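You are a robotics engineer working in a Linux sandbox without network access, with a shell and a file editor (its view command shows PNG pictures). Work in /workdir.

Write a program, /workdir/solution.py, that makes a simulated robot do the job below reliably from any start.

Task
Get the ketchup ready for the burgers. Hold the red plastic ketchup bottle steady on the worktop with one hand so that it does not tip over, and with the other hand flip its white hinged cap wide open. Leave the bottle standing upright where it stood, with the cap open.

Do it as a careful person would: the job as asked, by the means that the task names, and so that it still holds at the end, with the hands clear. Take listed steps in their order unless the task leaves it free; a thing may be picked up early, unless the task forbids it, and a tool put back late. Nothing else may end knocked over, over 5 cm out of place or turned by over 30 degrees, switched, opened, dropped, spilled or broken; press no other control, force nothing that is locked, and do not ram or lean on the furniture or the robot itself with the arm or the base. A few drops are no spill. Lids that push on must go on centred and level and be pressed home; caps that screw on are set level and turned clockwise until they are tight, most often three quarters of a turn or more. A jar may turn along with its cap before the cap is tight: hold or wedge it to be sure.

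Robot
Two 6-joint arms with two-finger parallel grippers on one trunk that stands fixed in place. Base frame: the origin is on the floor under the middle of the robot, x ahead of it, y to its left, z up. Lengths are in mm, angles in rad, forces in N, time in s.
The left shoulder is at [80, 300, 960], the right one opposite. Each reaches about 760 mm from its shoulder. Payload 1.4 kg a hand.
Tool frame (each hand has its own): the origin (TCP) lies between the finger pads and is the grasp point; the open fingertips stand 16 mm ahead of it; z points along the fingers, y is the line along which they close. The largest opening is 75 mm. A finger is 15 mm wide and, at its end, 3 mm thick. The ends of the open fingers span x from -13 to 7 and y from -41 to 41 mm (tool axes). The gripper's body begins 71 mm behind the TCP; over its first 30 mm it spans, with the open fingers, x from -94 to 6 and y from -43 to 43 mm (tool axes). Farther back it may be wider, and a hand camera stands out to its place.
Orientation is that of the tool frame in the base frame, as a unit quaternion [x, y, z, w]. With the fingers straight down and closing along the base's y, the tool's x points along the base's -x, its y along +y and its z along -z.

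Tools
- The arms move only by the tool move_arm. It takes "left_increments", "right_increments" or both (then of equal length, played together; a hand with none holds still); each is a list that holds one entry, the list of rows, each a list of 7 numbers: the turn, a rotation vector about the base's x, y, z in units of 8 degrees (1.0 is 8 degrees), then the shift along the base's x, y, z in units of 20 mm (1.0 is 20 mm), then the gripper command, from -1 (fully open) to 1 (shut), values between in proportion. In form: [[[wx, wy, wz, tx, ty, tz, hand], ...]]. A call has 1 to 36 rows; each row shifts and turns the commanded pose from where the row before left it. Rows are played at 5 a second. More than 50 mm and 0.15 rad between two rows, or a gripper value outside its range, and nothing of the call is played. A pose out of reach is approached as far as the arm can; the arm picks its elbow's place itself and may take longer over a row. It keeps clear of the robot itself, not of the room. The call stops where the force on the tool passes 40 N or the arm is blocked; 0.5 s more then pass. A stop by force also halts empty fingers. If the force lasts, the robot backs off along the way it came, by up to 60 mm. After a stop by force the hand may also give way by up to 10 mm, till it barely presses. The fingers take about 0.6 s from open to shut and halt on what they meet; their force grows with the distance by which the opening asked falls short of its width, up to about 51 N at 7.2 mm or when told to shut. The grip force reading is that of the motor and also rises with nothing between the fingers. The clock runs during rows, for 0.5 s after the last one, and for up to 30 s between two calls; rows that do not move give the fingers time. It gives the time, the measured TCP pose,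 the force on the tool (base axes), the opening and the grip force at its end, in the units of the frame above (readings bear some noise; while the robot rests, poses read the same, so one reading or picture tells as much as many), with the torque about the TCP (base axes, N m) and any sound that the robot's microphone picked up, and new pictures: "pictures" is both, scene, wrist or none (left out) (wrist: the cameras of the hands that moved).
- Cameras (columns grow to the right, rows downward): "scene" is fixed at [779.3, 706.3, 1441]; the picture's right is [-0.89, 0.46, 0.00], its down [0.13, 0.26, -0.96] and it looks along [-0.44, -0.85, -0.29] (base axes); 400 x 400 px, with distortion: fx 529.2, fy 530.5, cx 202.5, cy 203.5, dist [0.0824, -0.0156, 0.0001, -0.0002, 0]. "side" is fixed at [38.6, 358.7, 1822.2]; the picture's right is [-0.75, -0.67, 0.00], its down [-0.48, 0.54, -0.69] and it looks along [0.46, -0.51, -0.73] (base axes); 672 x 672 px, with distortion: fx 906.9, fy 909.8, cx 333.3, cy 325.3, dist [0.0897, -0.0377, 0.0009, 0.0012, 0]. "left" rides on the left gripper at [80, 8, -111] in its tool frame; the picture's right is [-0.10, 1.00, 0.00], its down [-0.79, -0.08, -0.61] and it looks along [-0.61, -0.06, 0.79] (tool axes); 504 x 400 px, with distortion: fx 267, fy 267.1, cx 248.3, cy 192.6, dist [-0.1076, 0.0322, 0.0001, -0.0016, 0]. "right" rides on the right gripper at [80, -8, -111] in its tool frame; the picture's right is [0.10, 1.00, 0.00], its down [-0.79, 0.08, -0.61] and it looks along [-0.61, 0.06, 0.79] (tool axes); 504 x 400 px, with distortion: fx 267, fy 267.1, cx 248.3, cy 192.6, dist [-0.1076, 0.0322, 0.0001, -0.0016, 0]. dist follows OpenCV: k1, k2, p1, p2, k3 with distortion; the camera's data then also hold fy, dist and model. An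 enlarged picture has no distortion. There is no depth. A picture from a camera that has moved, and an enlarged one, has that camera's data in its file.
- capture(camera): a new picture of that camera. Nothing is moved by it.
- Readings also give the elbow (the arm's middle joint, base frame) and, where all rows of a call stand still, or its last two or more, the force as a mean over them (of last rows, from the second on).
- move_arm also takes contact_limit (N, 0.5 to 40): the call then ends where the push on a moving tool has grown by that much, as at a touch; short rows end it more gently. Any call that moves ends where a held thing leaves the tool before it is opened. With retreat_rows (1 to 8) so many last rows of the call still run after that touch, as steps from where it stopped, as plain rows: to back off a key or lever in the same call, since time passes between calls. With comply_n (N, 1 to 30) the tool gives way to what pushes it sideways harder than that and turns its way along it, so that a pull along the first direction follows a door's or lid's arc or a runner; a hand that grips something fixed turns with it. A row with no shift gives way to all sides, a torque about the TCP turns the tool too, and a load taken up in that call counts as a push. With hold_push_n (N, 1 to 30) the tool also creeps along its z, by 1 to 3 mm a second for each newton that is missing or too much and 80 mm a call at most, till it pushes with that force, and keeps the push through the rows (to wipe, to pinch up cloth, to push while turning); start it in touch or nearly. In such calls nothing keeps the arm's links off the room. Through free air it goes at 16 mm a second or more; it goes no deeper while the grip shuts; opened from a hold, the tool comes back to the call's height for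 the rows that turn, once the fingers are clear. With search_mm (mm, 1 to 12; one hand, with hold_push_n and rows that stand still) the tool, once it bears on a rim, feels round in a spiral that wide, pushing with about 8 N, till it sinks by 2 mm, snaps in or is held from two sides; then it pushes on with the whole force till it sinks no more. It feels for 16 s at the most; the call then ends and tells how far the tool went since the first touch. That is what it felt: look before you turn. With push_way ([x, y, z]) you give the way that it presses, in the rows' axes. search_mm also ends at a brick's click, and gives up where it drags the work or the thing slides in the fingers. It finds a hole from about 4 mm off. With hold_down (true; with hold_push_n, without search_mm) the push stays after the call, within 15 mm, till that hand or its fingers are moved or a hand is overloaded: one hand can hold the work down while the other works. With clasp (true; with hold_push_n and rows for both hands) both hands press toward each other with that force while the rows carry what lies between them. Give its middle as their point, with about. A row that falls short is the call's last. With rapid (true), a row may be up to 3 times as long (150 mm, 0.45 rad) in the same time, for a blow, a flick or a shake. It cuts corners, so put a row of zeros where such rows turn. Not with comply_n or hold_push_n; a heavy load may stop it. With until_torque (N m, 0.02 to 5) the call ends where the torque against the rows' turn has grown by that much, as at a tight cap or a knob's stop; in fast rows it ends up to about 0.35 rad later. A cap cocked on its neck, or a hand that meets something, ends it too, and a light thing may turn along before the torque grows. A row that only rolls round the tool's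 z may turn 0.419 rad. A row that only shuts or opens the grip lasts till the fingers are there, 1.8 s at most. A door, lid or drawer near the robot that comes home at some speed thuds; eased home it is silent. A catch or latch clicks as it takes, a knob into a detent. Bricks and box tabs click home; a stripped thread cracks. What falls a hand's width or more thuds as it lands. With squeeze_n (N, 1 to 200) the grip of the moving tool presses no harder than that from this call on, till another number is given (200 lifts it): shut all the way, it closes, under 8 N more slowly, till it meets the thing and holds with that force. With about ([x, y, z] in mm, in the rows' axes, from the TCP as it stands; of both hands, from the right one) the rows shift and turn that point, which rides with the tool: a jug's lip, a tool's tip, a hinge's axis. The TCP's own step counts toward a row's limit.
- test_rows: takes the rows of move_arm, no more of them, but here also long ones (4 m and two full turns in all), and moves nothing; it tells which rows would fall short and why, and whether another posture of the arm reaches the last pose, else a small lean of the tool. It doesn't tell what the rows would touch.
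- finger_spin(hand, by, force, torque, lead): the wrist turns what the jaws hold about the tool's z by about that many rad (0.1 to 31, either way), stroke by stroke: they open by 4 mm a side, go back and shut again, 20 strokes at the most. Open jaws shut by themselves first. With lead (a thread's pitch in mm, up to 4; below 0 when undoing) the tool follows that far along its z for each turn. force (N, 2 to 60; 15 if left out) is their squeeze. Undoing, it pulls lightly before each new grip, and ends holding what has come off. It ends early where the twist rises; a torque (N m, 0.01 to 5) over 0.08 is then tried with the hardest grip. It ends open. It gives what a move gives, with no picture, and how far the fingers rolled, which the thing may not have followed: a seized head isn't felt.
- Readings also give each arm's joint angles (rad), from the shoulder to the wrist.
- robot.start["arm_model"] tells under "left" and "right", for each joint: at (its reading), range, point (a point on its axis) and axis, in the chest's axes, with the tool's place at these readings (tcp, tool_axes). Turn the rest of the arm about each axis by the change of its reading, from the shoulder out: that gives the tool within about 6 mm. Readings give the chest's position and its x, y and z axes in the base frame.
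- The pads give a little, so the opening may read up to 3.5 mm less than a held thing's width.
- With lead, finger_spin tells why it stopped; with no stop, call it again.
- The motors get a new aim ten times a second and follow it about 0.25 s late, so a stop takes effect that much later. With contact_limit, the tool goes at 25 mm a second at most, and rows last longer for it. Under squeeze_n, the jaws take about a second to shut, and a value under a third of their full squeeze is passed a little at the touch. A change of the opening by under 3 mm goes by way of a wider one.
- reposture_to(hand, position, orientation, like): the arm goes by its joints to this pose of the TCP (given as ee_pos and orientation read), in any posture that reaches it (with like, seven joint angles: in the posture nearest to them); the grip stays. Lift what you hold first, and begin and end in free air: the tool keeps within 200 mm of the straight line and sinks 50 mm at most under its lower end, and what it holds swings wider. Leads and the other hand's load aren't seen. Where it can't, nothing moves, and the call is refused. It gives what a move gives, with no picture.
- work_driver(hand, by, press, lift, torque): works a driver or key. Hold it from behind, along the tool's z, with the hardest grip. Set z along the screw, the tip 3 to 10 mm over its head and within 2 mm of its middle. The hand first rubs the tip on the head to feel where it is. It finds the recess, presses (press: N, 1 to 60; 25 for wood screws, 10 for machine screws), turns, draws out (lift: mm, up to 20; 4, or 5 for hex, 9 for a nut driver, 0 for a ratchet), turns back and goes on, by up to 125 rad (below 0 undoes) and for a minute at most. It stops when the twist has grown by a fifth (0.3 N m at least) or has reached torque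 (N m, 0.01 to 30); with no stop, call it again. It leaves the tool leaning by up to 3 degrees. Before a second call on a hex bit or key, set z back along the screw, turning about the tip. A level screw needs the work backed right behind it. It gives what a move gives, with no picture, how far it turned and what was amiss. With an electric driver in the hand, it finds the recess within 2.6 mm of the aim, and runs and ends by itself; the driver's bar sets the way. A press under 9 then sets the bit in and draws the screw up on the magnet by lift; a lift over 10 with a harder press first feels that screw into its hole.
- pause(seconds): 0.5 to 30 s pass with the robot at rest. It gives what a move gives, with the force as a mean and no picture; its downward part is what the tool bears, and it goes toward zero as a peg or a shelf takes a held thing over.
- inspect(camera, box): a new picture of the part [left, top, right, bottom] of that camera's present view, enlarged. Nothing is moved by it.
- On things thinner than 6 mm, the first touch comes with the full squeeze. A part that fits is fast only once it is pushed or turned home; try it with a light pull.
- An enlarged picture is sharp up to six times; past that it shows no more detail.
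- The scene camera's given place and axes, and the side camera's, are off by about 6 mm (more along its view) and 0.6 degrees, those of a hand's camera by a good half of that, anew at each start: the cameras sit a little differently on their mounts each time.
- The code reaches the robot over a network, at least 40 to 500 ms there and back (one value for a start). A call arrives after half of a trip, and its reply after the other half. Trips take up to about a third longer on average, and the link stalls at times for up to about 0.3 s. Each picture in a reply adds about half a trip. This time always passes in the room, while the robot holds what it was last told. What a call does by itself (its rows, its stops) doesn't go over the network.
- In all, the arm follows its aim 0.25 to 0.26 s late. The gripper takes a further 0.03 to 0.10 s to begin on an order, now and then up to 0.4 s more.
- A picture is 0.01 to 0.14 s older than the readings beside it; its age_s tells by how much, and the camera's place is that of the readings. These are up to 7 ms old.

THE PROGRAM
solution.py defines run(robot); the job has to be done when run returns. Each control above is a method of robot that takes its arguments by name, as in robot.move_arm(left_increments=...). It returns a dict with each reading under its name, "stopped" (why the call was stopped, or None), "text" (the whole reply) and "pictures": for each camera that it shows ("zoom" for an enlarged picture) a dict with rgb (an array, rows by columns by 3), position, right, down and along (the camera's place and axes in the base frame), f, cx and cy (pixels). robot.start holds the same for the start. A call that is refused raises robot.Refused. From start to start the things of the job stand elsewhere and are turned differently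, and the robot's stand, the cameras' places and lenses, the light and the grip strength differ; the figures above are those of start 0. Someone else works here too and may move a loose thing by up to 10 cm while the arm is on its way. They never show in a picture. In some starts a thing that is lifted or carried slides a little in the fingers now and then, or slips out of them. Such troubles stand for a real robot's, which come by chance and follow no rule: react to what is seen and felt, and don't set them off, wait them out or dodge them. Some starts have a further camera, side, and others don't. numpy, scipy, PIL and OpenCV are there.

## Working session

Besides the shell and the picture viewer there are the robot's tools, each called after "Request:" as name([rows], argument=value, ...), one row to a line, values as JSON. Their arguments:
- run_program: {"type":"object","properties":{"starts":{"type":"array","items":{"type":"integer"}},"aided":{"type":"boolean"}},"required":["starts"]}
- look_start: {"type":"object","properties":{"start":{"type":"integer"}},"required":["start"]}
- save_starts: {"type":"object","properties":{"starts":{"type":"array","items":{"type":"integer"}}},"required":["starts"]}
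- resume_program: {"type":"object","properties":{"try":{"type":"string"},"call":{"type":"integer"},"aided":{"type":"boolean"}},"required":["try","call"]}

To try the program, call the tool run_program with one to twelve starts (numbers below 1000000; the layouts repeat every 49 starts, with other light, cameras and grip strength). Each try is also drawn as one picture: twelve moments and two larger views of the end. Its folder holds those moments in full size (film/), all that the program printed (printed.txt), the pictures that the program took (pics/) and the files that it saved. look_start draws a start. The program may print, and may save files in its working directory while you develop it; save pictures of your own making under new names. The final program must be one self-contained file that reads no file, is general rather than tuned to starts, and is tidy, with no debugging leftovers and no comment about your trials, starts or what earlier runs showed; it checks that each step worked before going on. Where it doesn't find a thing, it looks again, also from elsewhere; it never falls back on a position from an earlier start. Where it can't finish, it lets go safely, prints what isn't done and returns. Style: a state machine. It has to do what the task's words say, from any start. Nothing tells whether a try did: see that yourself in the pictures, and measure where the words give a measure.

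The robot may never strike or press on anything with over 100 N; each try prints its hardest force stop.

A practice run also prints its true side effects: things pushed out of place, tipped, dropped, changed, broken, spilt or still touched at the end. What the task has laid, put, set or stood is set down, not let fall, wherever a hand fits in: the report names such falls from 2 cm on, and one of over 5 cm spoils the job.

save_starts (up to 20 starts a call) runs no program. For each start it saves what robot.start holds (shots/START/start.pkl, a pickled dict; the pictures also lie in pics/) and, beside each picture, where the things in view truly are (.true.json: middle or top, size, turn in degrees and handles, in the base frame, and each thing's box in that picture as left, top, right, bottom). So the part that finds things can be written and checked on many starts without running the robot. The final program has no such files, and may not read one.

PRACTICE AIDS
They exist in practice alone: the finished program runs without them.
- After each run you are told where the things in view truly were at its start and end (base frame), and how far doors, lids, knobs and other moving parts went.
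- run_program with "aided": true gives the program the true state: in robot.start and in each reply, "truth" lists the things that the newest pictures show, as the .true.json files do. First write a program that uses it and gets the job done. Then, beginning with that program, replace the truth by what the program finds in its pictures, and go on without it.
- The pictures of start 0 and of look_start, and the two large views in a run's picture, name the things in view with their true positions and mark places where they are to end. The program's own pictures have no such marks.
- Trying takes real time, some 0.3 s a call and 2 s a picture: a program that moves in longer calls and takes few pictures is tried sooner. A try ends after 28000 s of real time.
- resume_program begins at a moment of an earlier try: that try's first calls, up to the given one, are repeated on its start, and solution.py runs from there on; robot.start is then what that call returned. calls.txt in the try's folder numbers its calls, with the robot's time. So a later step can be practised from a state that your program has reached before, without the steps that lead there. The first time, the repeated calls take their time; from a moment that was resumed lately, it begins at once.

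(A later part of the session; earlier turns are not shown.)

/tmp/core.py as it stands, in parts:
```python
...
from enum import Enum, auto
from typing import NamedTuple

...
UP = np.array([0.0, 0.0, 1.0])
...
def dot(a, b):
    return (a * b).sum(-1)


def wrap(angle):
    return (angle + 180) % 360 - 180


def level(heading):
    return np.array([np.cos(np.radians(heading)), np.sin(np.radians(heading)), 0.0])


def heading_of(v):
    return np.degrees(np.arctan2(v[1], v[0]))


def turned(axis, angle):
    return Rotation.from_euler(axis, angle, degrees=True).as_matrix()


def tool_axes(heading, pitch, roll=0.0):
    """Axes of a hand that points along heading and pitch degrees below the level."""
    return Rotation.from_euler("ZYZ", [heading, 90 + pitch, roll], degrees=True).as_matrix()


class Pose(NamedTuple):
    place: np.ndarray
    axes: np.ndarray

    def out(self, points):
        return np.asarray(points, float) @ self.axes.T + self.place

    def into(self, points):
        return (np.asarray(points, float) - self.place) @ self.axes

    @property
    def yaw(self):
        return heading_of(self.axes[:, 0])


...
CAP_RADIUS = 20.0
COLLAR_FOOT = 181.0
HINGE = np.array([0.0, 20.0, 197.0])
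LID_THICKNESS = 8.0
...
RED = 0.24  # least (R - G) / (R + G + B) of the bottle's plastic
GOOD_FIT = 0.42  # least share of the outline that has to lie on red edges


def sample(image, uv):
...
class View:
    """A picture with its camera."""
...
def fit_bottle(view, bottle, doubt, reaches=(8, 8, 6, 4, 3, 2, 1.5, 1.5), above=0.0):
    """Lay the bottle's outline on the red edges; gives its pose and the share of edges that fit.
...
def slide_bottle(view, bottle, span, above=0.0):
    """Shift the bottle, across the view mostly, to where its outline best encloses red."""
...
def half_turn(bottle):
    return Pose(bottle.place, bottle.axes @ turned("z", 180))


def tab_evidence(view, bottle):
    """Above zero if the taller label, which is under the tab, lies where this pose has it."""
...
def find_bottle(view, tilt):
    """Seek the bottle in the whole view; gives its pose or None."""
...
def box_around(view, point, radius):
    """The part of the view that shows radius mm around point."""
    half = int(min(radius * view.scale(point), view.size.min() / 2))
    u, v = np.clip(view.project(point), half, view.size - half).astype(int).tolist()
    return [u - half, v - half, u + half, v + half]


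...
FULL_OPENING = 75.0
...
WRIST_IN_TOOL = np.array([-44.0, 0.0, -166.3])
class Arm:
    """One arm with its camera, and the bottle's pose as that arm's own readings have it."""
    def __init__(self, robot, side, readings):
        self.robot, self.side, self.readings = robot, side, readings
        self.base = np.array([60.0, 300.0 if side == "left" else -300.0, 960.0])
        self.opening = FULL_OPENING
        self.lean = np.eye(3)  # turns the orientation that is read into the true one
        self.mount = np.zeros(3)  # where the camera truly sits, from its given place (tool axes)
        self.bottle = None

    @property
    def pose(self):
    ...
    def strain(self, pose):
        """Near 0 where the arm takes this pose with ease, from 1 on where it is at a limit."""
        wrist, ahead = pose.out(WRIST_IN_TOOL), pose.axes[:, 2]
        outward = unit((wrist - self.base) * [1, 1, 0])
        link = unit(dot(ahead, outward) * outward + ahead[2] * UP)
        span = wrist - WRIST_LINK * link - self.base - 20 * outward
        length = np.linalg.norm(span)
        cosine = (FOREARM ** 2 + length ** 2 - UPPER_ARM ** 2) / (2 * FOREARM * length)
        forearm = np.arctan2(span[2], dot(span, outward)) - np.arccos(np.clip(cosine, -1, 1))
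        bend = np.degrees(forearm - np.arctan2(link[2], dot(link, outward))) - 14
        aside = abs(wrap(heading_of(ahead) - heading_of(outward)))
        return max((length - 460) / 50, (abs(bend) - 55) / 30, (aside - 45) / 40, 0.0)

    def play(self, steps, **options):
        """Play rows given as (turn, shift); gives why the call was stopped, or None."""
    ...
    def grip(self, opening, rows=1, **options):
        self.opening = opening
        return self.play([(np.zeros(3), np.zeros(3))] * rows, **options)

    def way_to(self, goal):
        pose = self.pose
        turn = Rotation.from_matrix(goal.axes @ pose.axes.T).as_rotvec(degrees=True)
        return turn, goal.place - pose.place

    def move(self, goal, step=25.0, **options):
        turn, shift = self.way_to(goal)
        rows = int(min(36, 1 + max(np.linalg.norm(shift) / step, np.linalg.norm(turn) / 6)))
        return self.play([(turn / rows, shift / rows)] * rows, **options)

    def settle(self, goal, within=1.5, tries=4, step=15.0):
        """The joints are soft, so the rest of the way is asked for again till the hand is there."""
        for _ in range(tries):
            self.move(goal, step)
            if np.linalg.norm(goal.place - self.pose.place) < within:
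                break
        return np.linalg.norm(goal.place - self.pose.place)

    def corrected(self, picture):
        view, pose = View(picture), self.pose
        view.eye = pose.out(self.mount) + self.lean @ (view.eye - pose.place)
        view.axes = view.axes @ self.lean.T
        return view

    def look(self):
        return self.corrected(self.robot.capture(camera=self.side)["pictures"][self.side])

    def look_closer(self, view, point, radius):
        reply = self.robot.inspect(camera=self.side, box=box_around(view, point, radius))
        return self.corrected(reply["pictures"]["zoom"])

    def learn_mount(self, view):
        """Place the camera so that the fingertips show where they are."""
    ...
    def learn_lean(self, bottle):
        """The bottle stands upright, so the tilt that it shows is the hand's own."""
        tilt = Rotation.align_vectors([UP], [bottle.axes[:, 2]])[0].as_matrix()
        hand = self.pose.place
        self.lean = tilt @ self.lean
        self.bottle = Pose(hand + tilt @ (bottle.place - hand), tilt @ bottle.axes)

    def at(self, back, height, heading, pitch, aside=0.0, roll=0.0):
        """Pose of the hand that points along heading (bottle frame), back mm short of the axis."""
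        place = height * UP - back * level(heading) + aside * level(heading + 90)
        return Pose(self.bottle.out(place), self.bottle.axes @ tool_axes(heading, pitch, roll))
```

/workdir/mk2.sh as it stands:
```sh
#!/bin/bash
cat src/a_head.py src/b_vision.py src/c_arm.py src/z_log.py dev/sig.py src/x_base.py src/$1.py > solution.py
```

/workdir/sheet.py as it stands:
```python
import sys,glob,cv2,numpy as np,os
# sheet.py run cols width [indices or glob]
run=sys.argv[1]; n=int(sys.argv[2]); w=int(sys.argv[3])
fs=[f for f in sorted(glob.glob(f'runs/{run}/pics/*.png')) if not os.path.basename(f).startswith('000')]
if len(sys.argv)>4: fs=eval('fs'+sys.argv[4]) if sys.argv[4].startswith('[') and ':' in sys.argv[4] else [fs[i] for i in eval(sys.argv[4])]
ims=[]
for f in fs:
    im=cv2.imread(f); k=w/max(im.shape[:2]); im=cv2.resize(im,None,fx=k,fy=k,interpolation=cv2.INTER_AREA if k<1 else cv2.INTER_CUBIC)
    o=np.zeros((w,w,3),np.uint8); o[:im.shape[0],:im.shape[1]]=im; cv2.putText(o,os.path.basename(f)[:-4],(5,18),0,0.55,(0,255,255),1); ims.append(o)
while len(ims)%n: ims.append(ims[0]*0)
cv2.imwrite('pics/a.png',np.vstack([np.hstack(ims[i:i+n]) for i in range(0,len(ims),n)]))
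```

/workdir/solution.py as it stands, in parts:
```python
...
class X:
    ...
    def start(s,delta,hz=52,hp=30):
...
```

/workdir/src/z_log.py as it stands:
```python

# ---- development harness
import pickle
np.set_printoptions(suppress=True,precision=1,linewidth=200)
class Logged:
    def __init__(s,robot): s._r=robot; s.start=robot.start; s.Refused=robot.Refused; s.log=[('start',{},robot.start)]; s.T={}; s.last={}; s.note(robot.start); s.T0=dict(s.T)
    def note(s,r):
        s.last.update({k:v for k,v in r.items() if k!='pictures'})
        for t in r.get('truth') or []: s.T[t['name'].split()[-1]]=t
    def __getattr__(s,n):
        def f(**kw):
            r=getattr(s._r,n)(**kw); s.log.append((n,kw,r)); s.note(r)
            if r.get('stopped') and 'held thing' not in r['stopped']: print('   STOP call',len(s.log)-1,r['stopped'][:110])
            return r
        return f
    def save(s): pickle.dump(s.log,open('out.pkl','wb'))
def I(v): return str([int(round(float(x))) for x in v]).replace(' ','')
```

```bash
cd /workdir; python3 - <<'EOF'
s=open('src/c_arm.py').read()
s=s.replace("""        aside = abs(wrap(heading_of(ahead) - heading_of(outward)))
        return max((length - 460) / 50, (abs(bend) - 55) / 30, (aside - 45) / 40, 0.0)
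""","""        aside = np.degrees(np.arccos(min(dot(link, ahead), 1)))
        return max((length - 450) / 60, (abs(bend) - 50) / 35, (aside - 45) / 38, 0.0)
""")
s=s.replace('''    def at(self, back, height, heading, pitch, aside=0.0, roll=0.0):
        """Pose of the hand that points along heading (bottle frame), back mm short of the axis."""
        place = height * UP - back * level(heading) + aside * level(heading + 90)
        return Pose(self.bottle.out(place), self.bottle.axes @ tool_axes(heading, pitch, roll))
''','''    def at(self, back, height, pitch=None):
        """Pose of the hand that points at the bottle's axis, back mm short of it."""
        axes = tool_axes(self.heading, self.pitch if pitch is None else pitch)
        return Pose(self.bottle.out(height * UP - back * level(self.heading)),
                    self.bottle.axes @ axes)

    def lookout(self, heading):
        """A pose near the robot, over the worktop's edge, from which the camera surveys it."""
        return Pose(self.base + 215 * level(heading) + 130 * UP, tool_axes(heading, 35))

    def seek(self):
        """Seek the bottle all over the view; gives the evidence for its tab's side, or None."""
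        view = self.look()
        bottle = find_bottle(view, 5)
        if bottle is not None:
            view = self.look_closer(view, bottle.out(100 * UP), 140)
            bottle = find_bottle(view, 5)
        if bottle is None:
            return None
        self.learn_lean(bottle)
        return tab_evidence(view, bottle)

    def track(self, span):
        """Find the bottle within span mm of where it was; tells whether it is there."""
        view = self.look()
        guess = slide_bottle(view, self.bottle, span)
        bottle, share = fit_bottle(view, guess, np.array([15, 4, 6]) * span / 30)
        self.share = share
        if share > FAIR_FIT:
            self.learn_lean(bottle)
        return share > FAIR_FIT

    def track_neck(self):
        """Follow the neck, which gives way when the bottle is held; gives the close view or None."""
        view, doubt = self.look(), (3, 0.5, 1)
        guess = slide_bottle(view, self.bottle, 15, SHOULDER)
        guess = fit_bottle(view, guess, doubt, above=SHOULDER)[0]
        view = self.look_closer(view, guess.out(190 * UP), 65)
        bottle, share = fit_bottle(view, guess, doubt, (4, 3, 2, 1.5, 1.5), SHOULDER)
        self.share = share
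        if share < FAIR_FIT:
            return None
        shift = bottle.out(COLLAR_FOOT * UP) - self.bottle.out(COLLAR_FOOT * UP)
        self.bottle = Pose(self.bottle.place + shift, self.bottle.axes)
        return view
''')
s=s.replace("""        self.bottle = None
""","""        self.bottle = None
        self.heading = self.pitch = 0.0  # how the hand points at the bottle, in the bottle's frame
""")
s=s.replace('''    def way_to(self''','''    def spread(self, opening):
        """Open the fingers; a stop by force halts them, so they are told again."""
        for _ in range(4):
            self.grip(opening)
            if self.width > opening - 3:
                return True
        return False

    def way_to(self''')
open('src/c_arm.py','w').write(s)
s=open('src/b_vision.py').read()
s=s.replace("COLLAR_FOOT = 181.0\n","SHOULDER = 135.0\nCOLLAR_FOOT = 181.0\n")
s=s.replace("GOOD_FIT = 0.42  # least share of the outline that has to lie on red edges\n","GOOD_FIT = 0.42  # least share of the outline that has to lie on red edges\nFAIR_FIT = 0.28  # the same from close by, where fingers hide some of it\n")
open('src/b_vision.py','w').write(s)
EOF
cat > src/d_job.py <<'EOF'


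# ---------------------------------------------------------------- the job

# places of a hand: mm short of the bottle's axis, and height over the worktop
FAR = (130, 140)
BEFORE_BODY = (72, 118)
ON_BODY = (20, 115)
BEFORE_CAP = (62, 215)
ON_CAP = (4, 177)

HOLD_FORCE = 25
AROUND_CAP = 52  # opening of the fingers
UNLATCHED = 8  # angles of the lid
WIDE_OPEN = 135
LID_STOP = 150


class State(Enum):
    WAKE = auto()
    SURVEY = auto()
    PLAN = auto()
    APPROACH = auto()
    HOLD = auto()
    EXAMINE = auto()
    UNLATCH = auto()
    SWING = auto()
    RELEASE = auto()
    VERIFY = auto()
    RESTART = auto()
    GIVE_UP = auto()
    END = auto()


MOST_VISITS = {State.SURVEY: 5, State.APPROACH: 6, State.UNLATCH: 10, State.SWING: 7,
               State.EXAMINE: 24}


def lid_middle(angle):
    return HINGE + turned("x", -angle) @ [0, -CAP_RADIUS, LID_THICKNESS / 2]


class Job:
    """Each state is a method that acts, checks how that went and gives the next state."""

    def __init__(self, robot):
        self.robot = robot
        readings = dict(robot.start)
        self.arms = [Arm(robot, side, readings) for side in ("left", "right")]
        self.holder = self.opener = None
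        self.lid_angle = 0.0
        self.visits = Counter()

    def run(self):
        state = State.WAKE
        while state is not State.END:
            self.visits[state] += 1
            if self.visits[state] > MOST_VISITS.get(state, np.inf):
                state = State.GIVE_UP
            state = getattr(self, state.name.lower())()

    def wake(self):
        for arm in self.arms:
            arm.learn_mount(arm.corrected(self.robot.start["pictures"][arm.side]))
            place, axes = arm.pose
            outward = heading_of(place - arm.base)
            rise = max(arm.base[2] + 40 - place[2], 0)
            arm.move(Pose(place + rise * UP - 20 * level(outward), axes), 40)
            arm.move(arm.lookout(outward), 40)
        return State.SURVEY

    def rough_place(self):
        for camera in ("scene", "side"):
            if camera in self.robot.start["pictures"]:
                bottle = find_bottle(View(self.robot.capture(camera=camera)["pictures"][camera]), 1)
                if bottle is not None:
                    return bottle.place
        return None

    def survey(self):
        place, evidence = self.rough_place(), []
        for arm in self.arms:
            toward = -30 * np.sign(arm.base[1]) if place is None else heading_of(place - arm.base)
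            for aside in (0, -20, 20):
                arm.move(arm.lookout(toward + aside), 40)
                seen = arm.seek()
                if seen is not None:
                    evidence.append(seen)
                    place = arm.bottle.place
                    break
            else:
                return State.SURVEY
        surer = self.arms[int(np.argmax(evidence))].bottle
        for arm in self.arms:
            if abs(wrap(arm.bottle.yaw - surer.yaw)) > 90:
                arm.bottle = half_turn(arm.bottle)
        return State.PLAN

    def assign(self, heading, skew, pitch):
        """The hands come at right angles; the one that faces a narrow side holds the bottle."""
        left, right = self.arms
        left.heading, right.heading = heading + skew, heading + skew + 90
        self.holder, self.opener = (right, left) if heading % 180 else (left, right)
        self.holder.pitch, self.opener.pitch = 0, pitch

    def awkwardness(self, choice):
        self.assign(*choice)
        _, skew, pitch = choice
        cost = 0.04 * abs(skew) - 0.002 * pitch
        for arm, places in ((self.holder, (FAR, ON_BODY)), (self.opener, (FAR, BEFORE_CAP, (-10, 205)))):
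            poses = [arm.at(*place) for place in places]
            sprawl = max(abs(pose.out(WRIST_IN_TOOL)[1]) for pose in poses) - abs(arm.base[1])
            cost += max(map(arm.strain, poses)) ** 3 + max(sprawl, 0) / 100
        return cost

    def plan(self):
        choices = product((0, 90, 180, 270), range(-15, 16, 5), (0, 5, 10, 15, 20))
        self.assign(*min(choices, key=self.awkwardness))
        return State.APPROACH

    def approach(self):
        holder, opener = self.holder, self.opener
        opener.opening = AROUND_CAP
        for arm in (holder, opener):
            arm.move(arm.at(*FAR))
            if not arm.track(40):
                return State.RESTART
        opener.settle(opener.at(*BEFORE_CAP), 4, 2)
        for place, span in ((BEFORE_BODY, 20), (ON_BODY, 9)):
            holder.settle(holder.at(*place), 2, 3)
            if not holder.track(span):
                return State.RESTART
        holder.settle(holder.at(*ON_BODY))
        return State.HOLD

    def hold(self):
        self.holder.grip(0, squeeze_n=HOLD_FORCE)
        if not 30 < self.holder.width < 60:
            return State.RESTART
        skew = (self.holder.heading + 45) % 90 - 45
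        for arm in self.arms:
            arm.heading -= skew
            arm.bottle = Pose(arm.bottle.place, arm.bottle.axes @ turned("z", skew))
        return State.EXAMINE

    def examine(self):
        opener = self.opener
        opener.settle(opener.at(*BEFORE_CAP), 5, 2)
        view = opener.track_neck()
        if view is None:
            return State.EXAMINE
        self.lid_angle = self.measure(opener, view)
        if self.lid_angle < UNLATCHED:
            return State.UNLATCH
        return State.SWING if self.lid_angle < WIDE_OPEN else State.RELEASE

    def unlatch(self):
        opener = self.opener
        opener.settle(opener.at(45, ON_CAP[1] + 2), 3, 2)
        opener.track_neck()
        opener.settle(opener.at(*ON_CAP), 2, 3)
        self.note('pre')
        opener.grip(26, 2, squeeze_n=200)
        self.note('pinch')
        opener.spread(AROUND_CAP)
        self.note('open')
        self.draw_back(opener, BEFORE_CAP[0])
        return State.EXAMINE

    def draw_back(self, arm, back):
        height = arm.bottle.into(arm.pose.place)[2]
        arm.move(Pose(arm.at(back, height).place, arm.pose.axes), 15)

    def on_lid(self, angle, pitch):
        axes = self.opener.at(0, 0, pitch).axes
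        return Pose(self.opener.bottle.out(lid_middle(angle)) + axes @ [6, 0, 4], axes)

    def swing(self):
        opener, angle = self.opener, self.lid_angle
        way = np.sign(level(opener.heading)[1])
        for _ in range(3):
            pitches = [p for p in range(-15, 31, 5) if opener.strain(self.on_lid(angle + 20, p)) < 0.8 or -10 <= p <= opener.pitch]
            first = min(pitches) if way > 0 else max(pitches)
            stroke = min(np.ptp(pitches), LID_STOP + 5 - angle)
            opener.settle(self.on_lid(angle, first), 2.5, 3)
            self.note('at %d p%d +%d' % (angle, first, stroke), False)
            opener.grip(28, squeeze_n=15)
            if opener.width > 33:
                poses = [self.on_lid(angle + a, first + way * a) for a in np.linspace(0, stroke, 9)]
                opener.follow(poses)
            held = opener.width > 33
            self.note('swung', False)
            opener.spread(AROUND_CAP)
            angle += stroke
            if not held or angle >= LID_STOP:
                break
        self.draw_back(opener, BEFORE_CAP[0])
        return State.EXAMINE

    def let_go(self):
        holder = self.holder
        self.opener.move(self.opener.at(FAR[0], BEFORE_CAP[1]))
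        if holder.opening < FULL_OPENING:
            for opening in np.arange(holder.width + 4, 62, 5):
                holder.grip(opening, 2)
            holder.spread(FULL_OPENING)
        self.draw_back(holder, FAR[0])

    def release(self):
        self.let_go()
        return State.VERIFY

    def verify(self):
        holder = self.holder
        holder.settle(holder.at(100, 205), 5, 2)
        self.measure(holder, holder.track_neck())
        return State.END

    def restart(self):
        self.let_go()
        return State.SURVEY

    def give_up(self):
        if self.holder:
            self.let_go()
        print("Not done")
        return State.END
EOF
python3 - <<'EOF'
s=open('src/c_arm.py').read()
s=s.replace('''    def way_to(self, goal):
        pose = self.pose
        turn = Rotation.from_matrix(goal.axes @ pose.axes.T).as_rotvec(degrees=True)
        return turn, goal.place - pose.place

''','''    def follow(self, poses):
        return self.play([a.way_to(b) for a, b in zip(poses, poses[1:])])

''').replace("turn, shift = self.way_to(goal)","turn, shift = self.pose.way_to(goal)")
open('src/c_arm.py','w').write(s)
s=open('src/a_head.py').read()
s=s.replace('''    @property
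    def yaw''','''    def way_to(self, goal):
        turn = Rotation.from_matrix(goal.axes @ self.axes.T).as_rotvec(degrees=True)
        return turn, goal.place - self.place

    @property
    def yaw''').replace("from typing","from itertools import product\nfrom typing")
open('src/a_head.py','w').write(s)
EOF
cat > src/y_dev.py <<'EOF'
class Dev(Job):
    def note(s,tag,pic=True):
        r=s.robot; B=s.opener; click='CLICK' if 'click' in B.readings['text'] else ''
        c=np.array(r.T0['bottle']['centre']) if 'bottle' in r.T0 else None
        if c is None: r.T0=dict(r.T); c=np.array(r.T0['bottle']['centre'])
        r.inspect(camera='scene',box=box_around(View(r.start['pictures']['scene']),c+95*UP,80))
        b,l=r.T['bottle'],r.T['lid']; p=B.bottle.into(B.pose.place)@turned('z',B.heading)
        print(' ',tag,I(np.array(l['pivot'])-r.T0['lid']['pivot']) if pic else '','L%.1f'%l['now'],I(p),'w%.0f'%B.width,click,end=';')
    def plan(s):
        st=super().plan(); print('holder',s.holder.side,'headings',s.holder.heading,s.opener.heading,'pitch',s.opener.pitch); return st
    def measure(s,arm,view):
        a=s.robot.T['lid']['now']; print('\nLID',a,'fit %.2f'%arm.share,'wh',s.holder.width,end=' ')
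        if view: s.data.append(dict(view=dict(rgb=view.rgb,position=view.eye,right=view.axes[0],down=view.axes[1],along=view.axes[2],f=view.focal[0],fy=view.focal[1],cx=view.centre[0],cy=view.centre[1]),bottle=tuple(arm.bottle),angle=a,heading=arm.heading))
        return a
    def restart(s): print('RESTART',[getattr(a,'share',None) for a in s.arms]); return super().restart()
def run(robot):
    r=Logged(robot); j=Dev(r); j.data=[]
    try: j.run()
    finally: r.save(); pickle.dump(j.data,open('lids.pkl','wb'))
EOF
cat > mk3.sh <<'EOF'
#!/bin/bash
cat src/a_head.py src/b_vision.py src/c_arm.py src/d_job.py > /tmp/core.py; cat /tmp/core.py src/z_log.py src/${1:-y_dev}.py > solution.py; python3 -c "import solution"
EOF
chmod +x mk3.sh; sed -i 's/State.UNLATCH: 10, State.SWING: 7/State.UNLATCH: 5, State.SWING: 3/; s/State.EXAMINE: 24/State.EXAMINE: 12/' src/d_job.py; ./mk3.sh
```

```text
(no output)
```

Request:
run_program(starts=[17,33,0,30,12,32], aided=true)

```text
start 17: the program ran to its end; ended at 94 s after 92 calls; force stops 1, the hardest at 40 N; side effects: none; picture: runs/035_start17/film.png
truly, at the start (base frame, mm): tomato ketchup bottle middle [537.0, 65.0, 1008.0], turned -47.0 degrees; tomato ketchup bottle flip lid middle [537.0, 65.0, 1110.0], turned to -0.0 degrees (shut 0.0, open 150.0); kitchen roll middle [478.0, -467.0, 1025.0], turned -60.0 degrees; tongs middle [668.0, 516.0, 925.0], turned 92.0 degrees; bun top middle [731.0, 232.0, 931.0]; dish brush middle [450.0, -675.0, 930.0], turned -78.0 degrees; serving platter middle [732.0, 175.0, 920.0], turned -90.0 degrees
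truly, at the end (base frame, mm): tomato ketchup bottle middle [538.0, 66.0, 1009.0]; tomato ketchup bottle flip lid middle [541.0, 70.0, 1119.0], turned to 26.5 degrees (shut 0.0, open 150.0); bun top middle [731.0, 119.0, 931.0]; serving platter middle [732.0, 175.0, 920.0], turned -90.0 degrees; bun top middle [731.0, 232.0, 931.0]; tongs middle [668.0, 516.0, 925.0], turned 92.0 degrees
truly, parts that move: tomato ketchup bottle flip lid turns from 0 (shut) to 150 (open) degrees: -0 at the start, -0.3 to 43.1 on the way, 26.5 at the end
holder left headings 0 90 pitch 15

LID -0.0 fit 0.53 wh 39.5   pre [4,8,-2] L0.2 [-5,0,171] w52 ;   STOP call 40 stopped in row 2 (right hand): the force on the tool passed its limit at 40 N (the readings are from after the
  pinch [-2,2,-1] L34.0 [6,0,200] w38 CLICK;  open [-2,2,-1] L33.8 [4,1,194] w52 ;
LID 33.9 fit 0.70 wh 39.0   at 33 p-15 +35  L34.0 [12,0,209] w52 ;  swung  L26.4 [15,0,231] w30 ;
LID 26.2 fit 0.71 wh 39.1   at 26 p-15 +35  L26.3 [10,-1,208] w52 ;  swung  L7.6 [8,-2,225] w29 ;
LID 43.0 fit 0.71 wh 38.9   at 43 p-15 +35  L43.1 [14,1,212] w53 ;  swung  L26.0 [17,-2,231] w28 ;
LID 26.3 fit 0.71 wh 39.0 Not done

start 33: the program ran to its end; ended at 100 s after 81 calls; force stops 0; side effects: none; picture: runs/035_start33/film.png
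truly, at the start (base frame, mm): tomato ketchup bottle middle [561.0, 7.0, 1008.0], turned -129.0 degrees; tomato ketchup bottle flip lid middle [561.0, 7.0, 1110.0], turned to -0.0 degrees (shut 0.0, open 150.0); kitchen roll middle [478.0, -417.0, 1025.0], turned -60.0 degrees; dish brush middle [450.0, -625.0, 930.0], turned -78.0 degrees; bun top middle [731.0, 282.0, 931.0]; serving platter middle [732.0, 225.0, 920.0], turned -90.0 degrees; bun top middle [731.0, 169.0, 931.0]
truly, at the end (base frame, mm): tomato ketchup bottle middle [561.0, 7.0, 1010.0]; tomato ketchup bottle flip lid middle [592.0, -17.0, 1113.0], turned to 150.0 degrees (shut 0.0, open 150.0); bun top middle [731.0, 169.0, 931.0]; kitchen roll middle [478.0, -417.0, 1025.0], turned -60.0 degrees; serving platter middle [732.0, 225.0, 920.0], turned -90.0 degrees; bun top middle [731.0, 282.0, 931.0]; mayonnaise tub middle [878.0, -197.0, 946.0], turned -90.0 degrees
truly, parts that move: tomato ketchup bottle flip lid turns from 0 (shut) to 150 (open) degrees: -0 at the start, -0 to 150 on the way, 150 at the end
holder right headings 180 90 pitch 15

LID -0.0 fit 0.81 wh 40.4   pre [-8,10,0] L-0.0 [-4,0,176] w52 ;  pinch [-1,3,0] L21.0 [5,-5,213] w26 ;  open [-1,3,0] L21.1 [5,-5,213] w52 ;
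LID 48.4 fit 0.83 wh 37.4   at 48 p-15 +40  L48.4 [14,2,209] w52 ;  swung  L86.5 [23,0,209] w37 ;  at 88 p-15 +35  L86.5 [29,0,222] w52 ;  swung  L124.3 [37,0,186] w36 ;  at 123 p-15 +31  L124.2 [39,1,222] w52 ;  swung  L150.0 [38,1,221] w30 ;
LID 150.0 fit 0.79 wh 37.3 
LID 150.0 fit 0.95 wh 75.3

start 0: the program ran to its end; ended at 149 s after 119 calls; force stops 0; side effects: none; picture: runs/035_start0/film.png
truly, at the start (base frame, mm): tomato ketchup bottle middle [514.0, 23.0, 1008.0], turned 153.0 degrees; tomato ketchup bottle flip lid middle [514.0, 23.0, 1110.0], turned to -0.0 degrees (shut 0.0, open 150.0); kitchen roll middle [478.0, -517.0, 1025.0], turned -60.0 degrees; bun top middle [731.0, 182.0, 931.0]
truly, at the end (base frame, mm): tomato ketchup bottle middle [515.0, 24.0, 1008.0]; tomato ketchup bottle flip lid middle [515.0, 24.0, 1110.0], turned to 1.0 degrees (shut 0.0, open 150.0); bun top middle [731.0, 69.0, 931.0]; serving platter middle [732.0, 125.0, 920.0], turned -90.0 degrees; bun top middle [731.0, 182.0, 931.0]
truly, parts that move: tomato ketchup bottle flip lid turns from 0 (shut) to 150 (open) degrees: -0 at the start, -0 to 1.1 on the way, 1 at the end
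holder left headings 180 270 pitch 20

LID 0.4 fit 0.68 wh 39.4   pre [13,23,1] L-0.0 [-5,-1,173] w52 ;  pinch [15,23,2] L-0.0 [1,-3,181] w29 ;  open [14,21,1] L-0.0 [3,-1,181] w52 ;
LID -0.0 fit 0.59 wh 39.3   pre [16,22,1] L0.2 [-6,-2,173] w52 ;  pinch [20,30,3] L-0.0 [-1,-2,174] w31 ;  open [20,30,2] L0.0 [2,2,176] w52 ;
LID -0.0 fit 0.63 wh 38.3   pre [16,23,1] L-0.0 [-4,-1,176] w52 ;  pinch [18,26,2] L-0.0 [-4,-3,178] w29 ;  open [9,11,0] L0.7 [-2,0,179] w52 ;
LID 0.7 fit 0.70 wh 38.4   pre [8,7,0] L0.6 [-3,-1,180] w52 ;  pinch [7,5,0] L0.7 [7,-3,208] w26 ;  open [7,5,0] L0.7 [6,-2,206] w52 ;
LID 0.7 fit 0.76 wh 38.5   pre [6,3,-1] L0.7 [-4,0,178] w52 ;  pinch [6,2,-1] L0.8 [4,-1,204] w26 ;  open [6,2,-1] L0.9 [2,0,201] w52 ;
LID 0.9 fit 0.66 wh 38.2 Not done

start 30: the program ran to its end; ended at 102 s after 121 calls; force stops 1, the hardest at 40 N; side effects: none; picture: runs/035_start30/film.png
truly, at the start (base frame, mm): tomato ketchup bottle middle [519.0, 96.0, 1008.0], turned 44.0 degrees; tomato ketchup bottle flip lid middle [519.0, 96.0, 1110.0], turned to -0.0 degrees (shut 0.0, open 150.0); kitchen roll middle [478.0, -417.0, 1025.0], turned -60.0 degrees; dish brush middle [450.0, -625.0, 930.0], turned -78.0 degrees; bun top middle [731.0, 282.0, 931.0]; serving platter middle [732.0, 225.0, 920.0], turned -90.0 degrees; tongs middle [668.0, 566.0, 925.0], turned 92.0 degrees; bun top middle [731.0, 169.0, 931.0]
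truly, at the end (base frame, mm): tomato ketchup bottle middle [523.0, 93.0, 1008.0]; tomato ketchup bottle flip lid middle [524.0, 93.0, 1110.0], turned to 2.0 degrees (shut 0.0, open 150.0); bun top middle [731.0, 169.0, 931.0]; serving platter middle [732.0, 225.0, 920.0], turned -90.0 degrees; bun top middle [731.0, 282.0, 931.0]; kitchen roll middle [478.0, -417.0, 1025.0], turned -60.0 degrees
truly, parts that move: tomato ketchup bottle flip lid turns from 0 (shut) to 150 (open) degrees: -0 at the start, -0 to 2 on the way, 2 at the end
holder right headings 360 270 pitch 20

LID -0.0 fit 0.82 wh 40.2   pre [11,-11,0] L-0.0 [-6,-1,171] w52 ;  pinch [15,-15,1] L-0.0 [-5,-1,172] w27 ;  open [8,-8,0] L-0.0 [-6,0,172] w52 ;
LID -0.0 fit 0.92 wh 39.2   pre [10,-10,0] L-0.0 [-4,0,173] w52 ;  pinch [12,-14,1] L-0.0 [-4,-2,173] w29 ;  open [9,-9,0] L-0.0 [-1,0,177] w52 ;
LID -0.0 fit 0.82 wh 39.5   pre [9,-8,0] L-0.0 [-3,1,175] w52 ;  pinch [9,-6,0] L-0.0 [8,2,214] w26 ;  open [6,-3,0] L-0.0 [6,0,197] w52 ;
LID 0.0 fit 0.74 wh 39.3   pre [6,-4,0] L0.0 [0,1,178] w52 ;  pinch [8,-7,0] L0.2 [4,2,191] w38 ;  open [7,-4,0] L0.1 [3,1,193] w52 ;
LID 0.1 fit 0.71 wh 39.5   pre [6,-4,0] L0.1 [-5,-1,177] w52 ;   STOP call 106 stopped in row 2 (left hand): the force on the tool passed its limit at 40 N (the readings are from after the 
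  pinch [5,-3,-1] L1.4 [18,3,198] w37 ;  open [4,-2,-1] L0.9 [12,0,192] w52 ;
LID 0.9 fit 0.70 wh 39.4 Not done

start 12: the program ran to its end; ended at 73 s after 54 calls; force stops 1, the hardest at 40 N; side effects: none; picture: runs/035_start12/film.png
truly, at the start (base frame, mm): tomato ketchup bottle middle [588.0, -122.0, 1008.0], turned -164.0 degrees; tomato ketchup bottle flip lid middle [588.0, -122.0, 1110.0], turned to -0.0 degrees (shut 0.0, open 150.0); kitchen roll middle [478.0, -467.0, 1025.0], turned -60.0 degrees; tongs middle [668.0, 516.0, 925.0], turned 92.0 degrees; dish brush middle [450.0, -675.0, 930.0], turned -78.0 degrees; bun top middle [731.0, 232.0, 931.0]; serving platter middle [732.0, 175.0, 920.0], turned -90.0 degrees
truly, at the end (base frame, mm): tomato ketchup bottle middle [590.0, -118.0, 1010.0]; tomato ketchup bottle flip lid middle [601.0, -156.0, 1113.0], turned to 149.8 degrees (shut 0.0, open 150.0); bun top middle [731.0, 119.0, 931.0]; kitchen roll middle [478.0, -467.0, 1025.0], turned -60.0 degrees; serving platter middle [732.0, 175.0, 920.0], turned -90.0 degrees; bun top middle [731.0, 232.0, 931.0]; mayonnaise tub middle [878.0, -247.0, 946.0], turned -90.0 degrees
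truly, parts that move: tomato ketchup bottle flip lid turns from 0 (shut) to 150 (open) degrees: -0 at the start, -0 to 149.8 on the way, 149.8 at the end
holder right headings 190 100 pitch 0

LID -0.0 fit 0.41 wh 40.1   pre [0,9,0] L-0.0 [-2,0,178] w52 ;   STOP call 36 stopped in row 1 (left hand): the force on the tool passed its limit at 40 N (the readings are from after the 
  pinch [1,5,-2] L149.8 [-4,0,170] w27 ;  open [1,3,-2] L149.8 [-3,0,171] w52 ;
LID 149.8 fit 0.64 wh 36.9 
LID 149.8 fit 0.72 wh 75.2

start 32: the program ran to its end; ended at 103 s after 86 calls; force stops 0; side effects: none; picture: runs/035_start32/film.png
truly, at the start (base frame, mm): tomato ketchup bottle middle [573.0, 62.0, 1008.0], turned 85.0 degrees; tomato ketchup bottle flip lid middle [573.0, 62.0, 1110.0], turned to -0.0 degrees (shut 0.0, open 150.0); kitchen roll middle [528.0, -417.0, 1025.0], turned -60.0 degrees; dish brush middle [500.0, -625.0, 930.0], turned -78.0 degrees
truly, at the end (base frame, mm): tomato ketchup bottle middle [577.0, 63.0, 1010.0]; tomato ketchup bottle flip lid middle [539.0, 71.0, 1113.0], turned to 150.0 degrees (shut 0.0, open 150.0); bun top middle [781.0, 169.0, 931.0]; kitchen roll middle [528.0, -417.0, 1025.0], turned -60.0 degrees; serving platter middle [782.0, 225.0, 920.0], turned -90.0 degrees; bun top middle [781.0, 282.0, 931.0]; mayonnaise tub middle [928.0, -197.0, 946.0], turned -90.0 degrees
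truly, parts that move: tomato ketchup bottle flip lid turns from 0 (shut) to 150 (open) degrees: -0 at the start, -0 to 150 on the way, 150 at the end
holder right headings 355 265 pitch 20

LID -0.0 fit 0.74 wh 39.0   pre [22,-6,1] L-0.0 [-4,-1,176] w52 ;  pinch [23,-6,1] L-0.0 [-3,2,176] w28 ;  open [16,-2,0] L-0.0 [-3,2,176] w52 ;
LID -0.0 fit 0.72 wh 38.3   pre [20,-1,0] L-0.0 [-5,-1,175] w52 ;  pinch [19,-11,0] L0.8 [-4,-7,183] w32 ;  open [3,3,-2] L110.5 [-2,0,184] w52 ;
LID 111.2 fit 0.75 wh 36.6   at 111 p30 +43  L111.2 [-31,1,209] w52 ;  swung  L150.0 [-35,2,202] w37 ;
LID 150.0 fit 0.75 wh 36.1 
LID 150.0 fit 0.92 wh 75.0
```

```bash
cd /workdir; cat > hold.py <<'EOF'
import pickle,sys,numpy as np
np.set_printoptions(suppress=True,precision=0,linewidth=200)
log=pickle.load(open(f'runs/{sys.argv[1]}/out.pkl','rb')); side=sys.argv[2]; on=False; n=0
for i,(name,kw,r) in enumerate(log):
    if kw.get('squeeze_n')==25: on=True; print('before',last[side+'_ee_pos'],last[side+'_contact_force'])
    if side+'_ee_pos' in r: last=r
    T={t['name'].split()[-1]:t for t in r.get('truth') or []}
    if on and 'bottle' in T and name=='inspect':
        print(i,np.array(last[side+'_ee_pos']),np.array(last[side+'_contact_force']),T['bottle']['centre'],T['lid']['pivot'],T['bottle'].get('top_z')); n+=1
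        if n>int(sys.argv[3]): break
EOF
python3 hold.py 035_start0 left 5; python3 hold.py 035_start32 right 3; python3 sheet.py 035_start0 5 300 '[16:26]'
```

```text
before [488.8, 32.7, 1044.9] [-1.2, 0.6, -1.8]
32 [ 490.   34. 1045.] [-0.  1. -1.] [515.0, 25.0, 1009.0] [508.0, 10.0, 1106.0] 1120.0
35 [ 490.   33. 1046.] [-1.  0. -1.] [518.0, 30.0, 1009.0] [512.0, 18.0, 1107.0] 1119.0
39 [ 495.   42. 1046.] [1. 2. 1.] [521.0, 35.0, 1009.0] [518.0, 28.0, 1108.0] 1122.0
41 [ 496.   42. 1047.] [ 0.  3. -0.] [522.0, 35.0, 1010.0] [520.0, 28.0, 1109.0] 1115.0
43 [ 495.   41. 1047.] [0. 2. 0.] [521.0, 34.0, 1009.0] [519.0, 26.0, 1108.0] 1115.0
48 [ 494.   39. 1047.] [-0.  2. -1.] [520.0, 31.0, 1009.0] [517.0, 20.0, 1108.0] 1116.0
before [562.1, 56.1, 1040.7] [1.2, -0.1, -3.8]
32 [ 567.   53. 1038.] [ 2.  1. -0.] [581.0, 59.0, 1009.0] [567.0, 59.0, 1107.0] 1122.0
35 [ 568.   53. 1038.] [2. 1. 0.] [580.0, 59.0, 1009.0] [566.0, 59.0, 1107.0] 1116.0
38 [ 572.   51. 1039.] [ 5.  2. -1.] [586.0, 58.0, 1009.0] [575.0, 58.0, 1108.0] 1114.0
40 [ 573.   50. 1039.] [ 5.  2. -0.] [586.0, 58.0, 1010.0] [576.0, 58.0, 1108.0] 1115.0
```

View /workdir/pics/a.png

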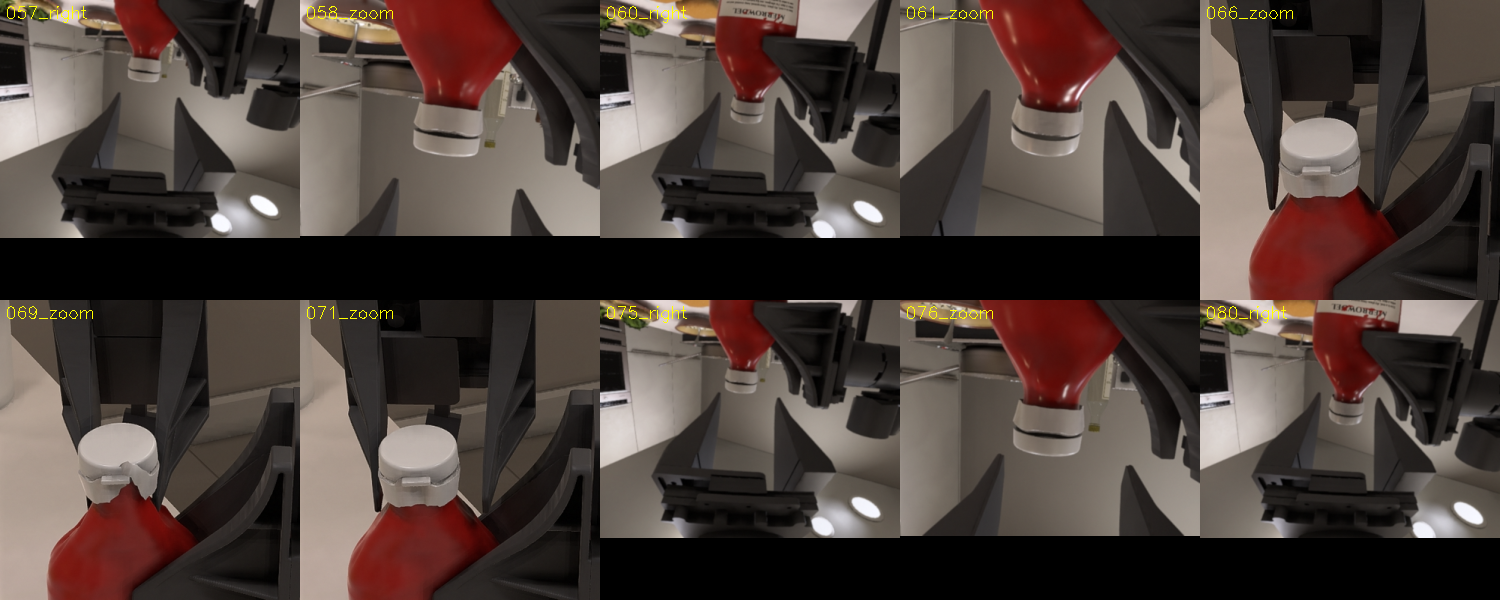

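```bash
cd /workdir; cat > src/y_rand.py <<'EOF'
class Dev(Job):
    def L(s,cam=None):
        s.robot.capture(camera=cam or s.opener.side); return s.robot.T['lid']['now']
    def loc(s): B=s.opener; return B.bottle.into(B.pose.place)@turned('z',B.heading)
    def hold(s):
        s.anchor=s.holder.pose; return super().hold()
    def keep(s,arm,view):
        a=s.robot.T['lid']['now']
        if view: s.data.append(dict(view=dict(rgb=view.rgb,position=view.eye,right=view.axes[0],down=view.axes[1],along=view.axes[2],f=view.focal[0],fy=view.focal[1],cx=view.centre[0],cy=view.centre[1]),bottle=tuple(arm.bottle),angle=a,heading=arm.heading))
        return a
    def standoff(s):
        B=s.opener
        if np.linalg.norm((s.holder.pose.place-s.anchor.place)[:2])>3: s.holder.play([(np.zeros(3),(s.anchor.place-s.holder.pose.place)*[.5,.5,0])]*2)
        B.settle(B.at(*BEFORE_CAP),6,2); v=B.track_neck(); s.lost=v is None; return s.keep(B,v)
    def reshut(s,a):
        B=s.opener; B.heading=s.H0; B.pitch=15; way=np.sign(level(B.heading)[1]); print(' reshut',end=' ')
        for k in range(6):
            if a>60:
                first=25 if way>0 else -15
                B.settle(s.on_lid(a,first),2.5,3); B.grip(28,squeeze_n=15)
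                B.follow([s.on_lid(a-d,first-way*d) for d in np.linspace(0,42,9)]); print(I(s.loc()),end=''); B.spread(52)
            else:
                B.opening=2; B.move(B.at(62,255)); B.move(B.at(15+way*-18,255)); B.move(B.at(15+way*8,228)); B.move(B.at(15+way*12,190),10); B.move(B.at(20,245)); B.opening=52
            s.draw_back(B,62); a=s.standoff(); print(a,end=' ')
            if a<3: break
        print(); return a<3
    def examine(s):
        B=s.opener; s.H0=B.heading; rng=np.random.default_rng(int(abs(B.pose.place[0]*1000))+SEED); fresh=True
        a=s.standoff()
        for k in range(N):
            if s.lost: print('lost'); break
            P=draw(rng); B.heading=s.H0+P['g']*(1 if B.side=='right' else -1); B.pitch=P['p']
            if B.strain(B.at(P['back'],P['z']))>.85: P['g']=0; B.heading=s.H0
            P.update(a0=a,top=s.robot.T['bottle'].get('top_z'),fresh=fresh,front=bool(level(s.H0)[1]>0)); n0=len(s.robot.log)
            B.settle(B.at(45,P['z']+2),3,2); B.track_neck(); B.settle(B.at(P['back'],P['z']),2,3); P['pre']=s.loc()
            act(s,B,P)
            P['end']=s.loc(); s.draw_back(B,62); P['a']=a=s.standoff()
            P['stop']=sum('force' in (r.get('stopped') or '') for _,_,r in s.robot.log[n0:]); P['click']=sum('click' in r['text'] for _,_,r in s.robot.log[n0:])
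            P['piv']=np.array(s.robot.T['lid']['pivot'])-s.robot.T0['lid']['pivot']; s.res.append(P)
            if a>5:
                fresh=False
                if not s.reshut(a): break
                a=s.robot.T['lid']['now']
        print([round(P['a'],1) for P in s.res]); return State.END
def run(robot):
    r=Logged(robot); j=Dev(r); j.data=[]; j.res=[]
    try: j.run()
    finally: pickle.dump(j.data,open('lids.pkl','wb')); pickle.dump(j.res,open('res.pkl','wb'))
EOF
cat > src/y_r1.py <<'EOF'
N=14; SEED=1
def draw(rng): return dict(z=rng.uniform(173,190),back=rng.uniform(-20,0),p=rng.choice([5,20]),g=rng.choice([0,0,25]),w=rng.choice([18,28]),mode=rng.choice(['plain','press','lift']))
def act(s,B,P):
    B.opening=P['w']; dz={'plain':0,'press':-12,'lift':14}[P['mode']]
    B.play([(np.zeros(3),np.zeros(3))]+[(np.zeros(3),dz*UP)]*(3 if dz else 1),squeeze_n=200)
    P['mid']=s.loc(); P['wm']=B.width; P['am']=s.L(); B.spread(52); P['ao']=s.L()
EOF
sed -i "s/if r.get('stopped') and 'held thing' not in r\['stopped'\]: print('   STOP call',len(s.log)-1,r\['stopped'\]\[:110\])/if r.get('stopped') and 'held thing' not in r['stopped']: print(' F!' if 'force on the tool' in r['stopped'] else r['stopped'][:90],end=' ')/" src/z_log.py
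cat src/y_rand.py src/y_r1.py > src/y_tmp.py; ./mk3.sh y_tmp
```

```text
(no output)
```

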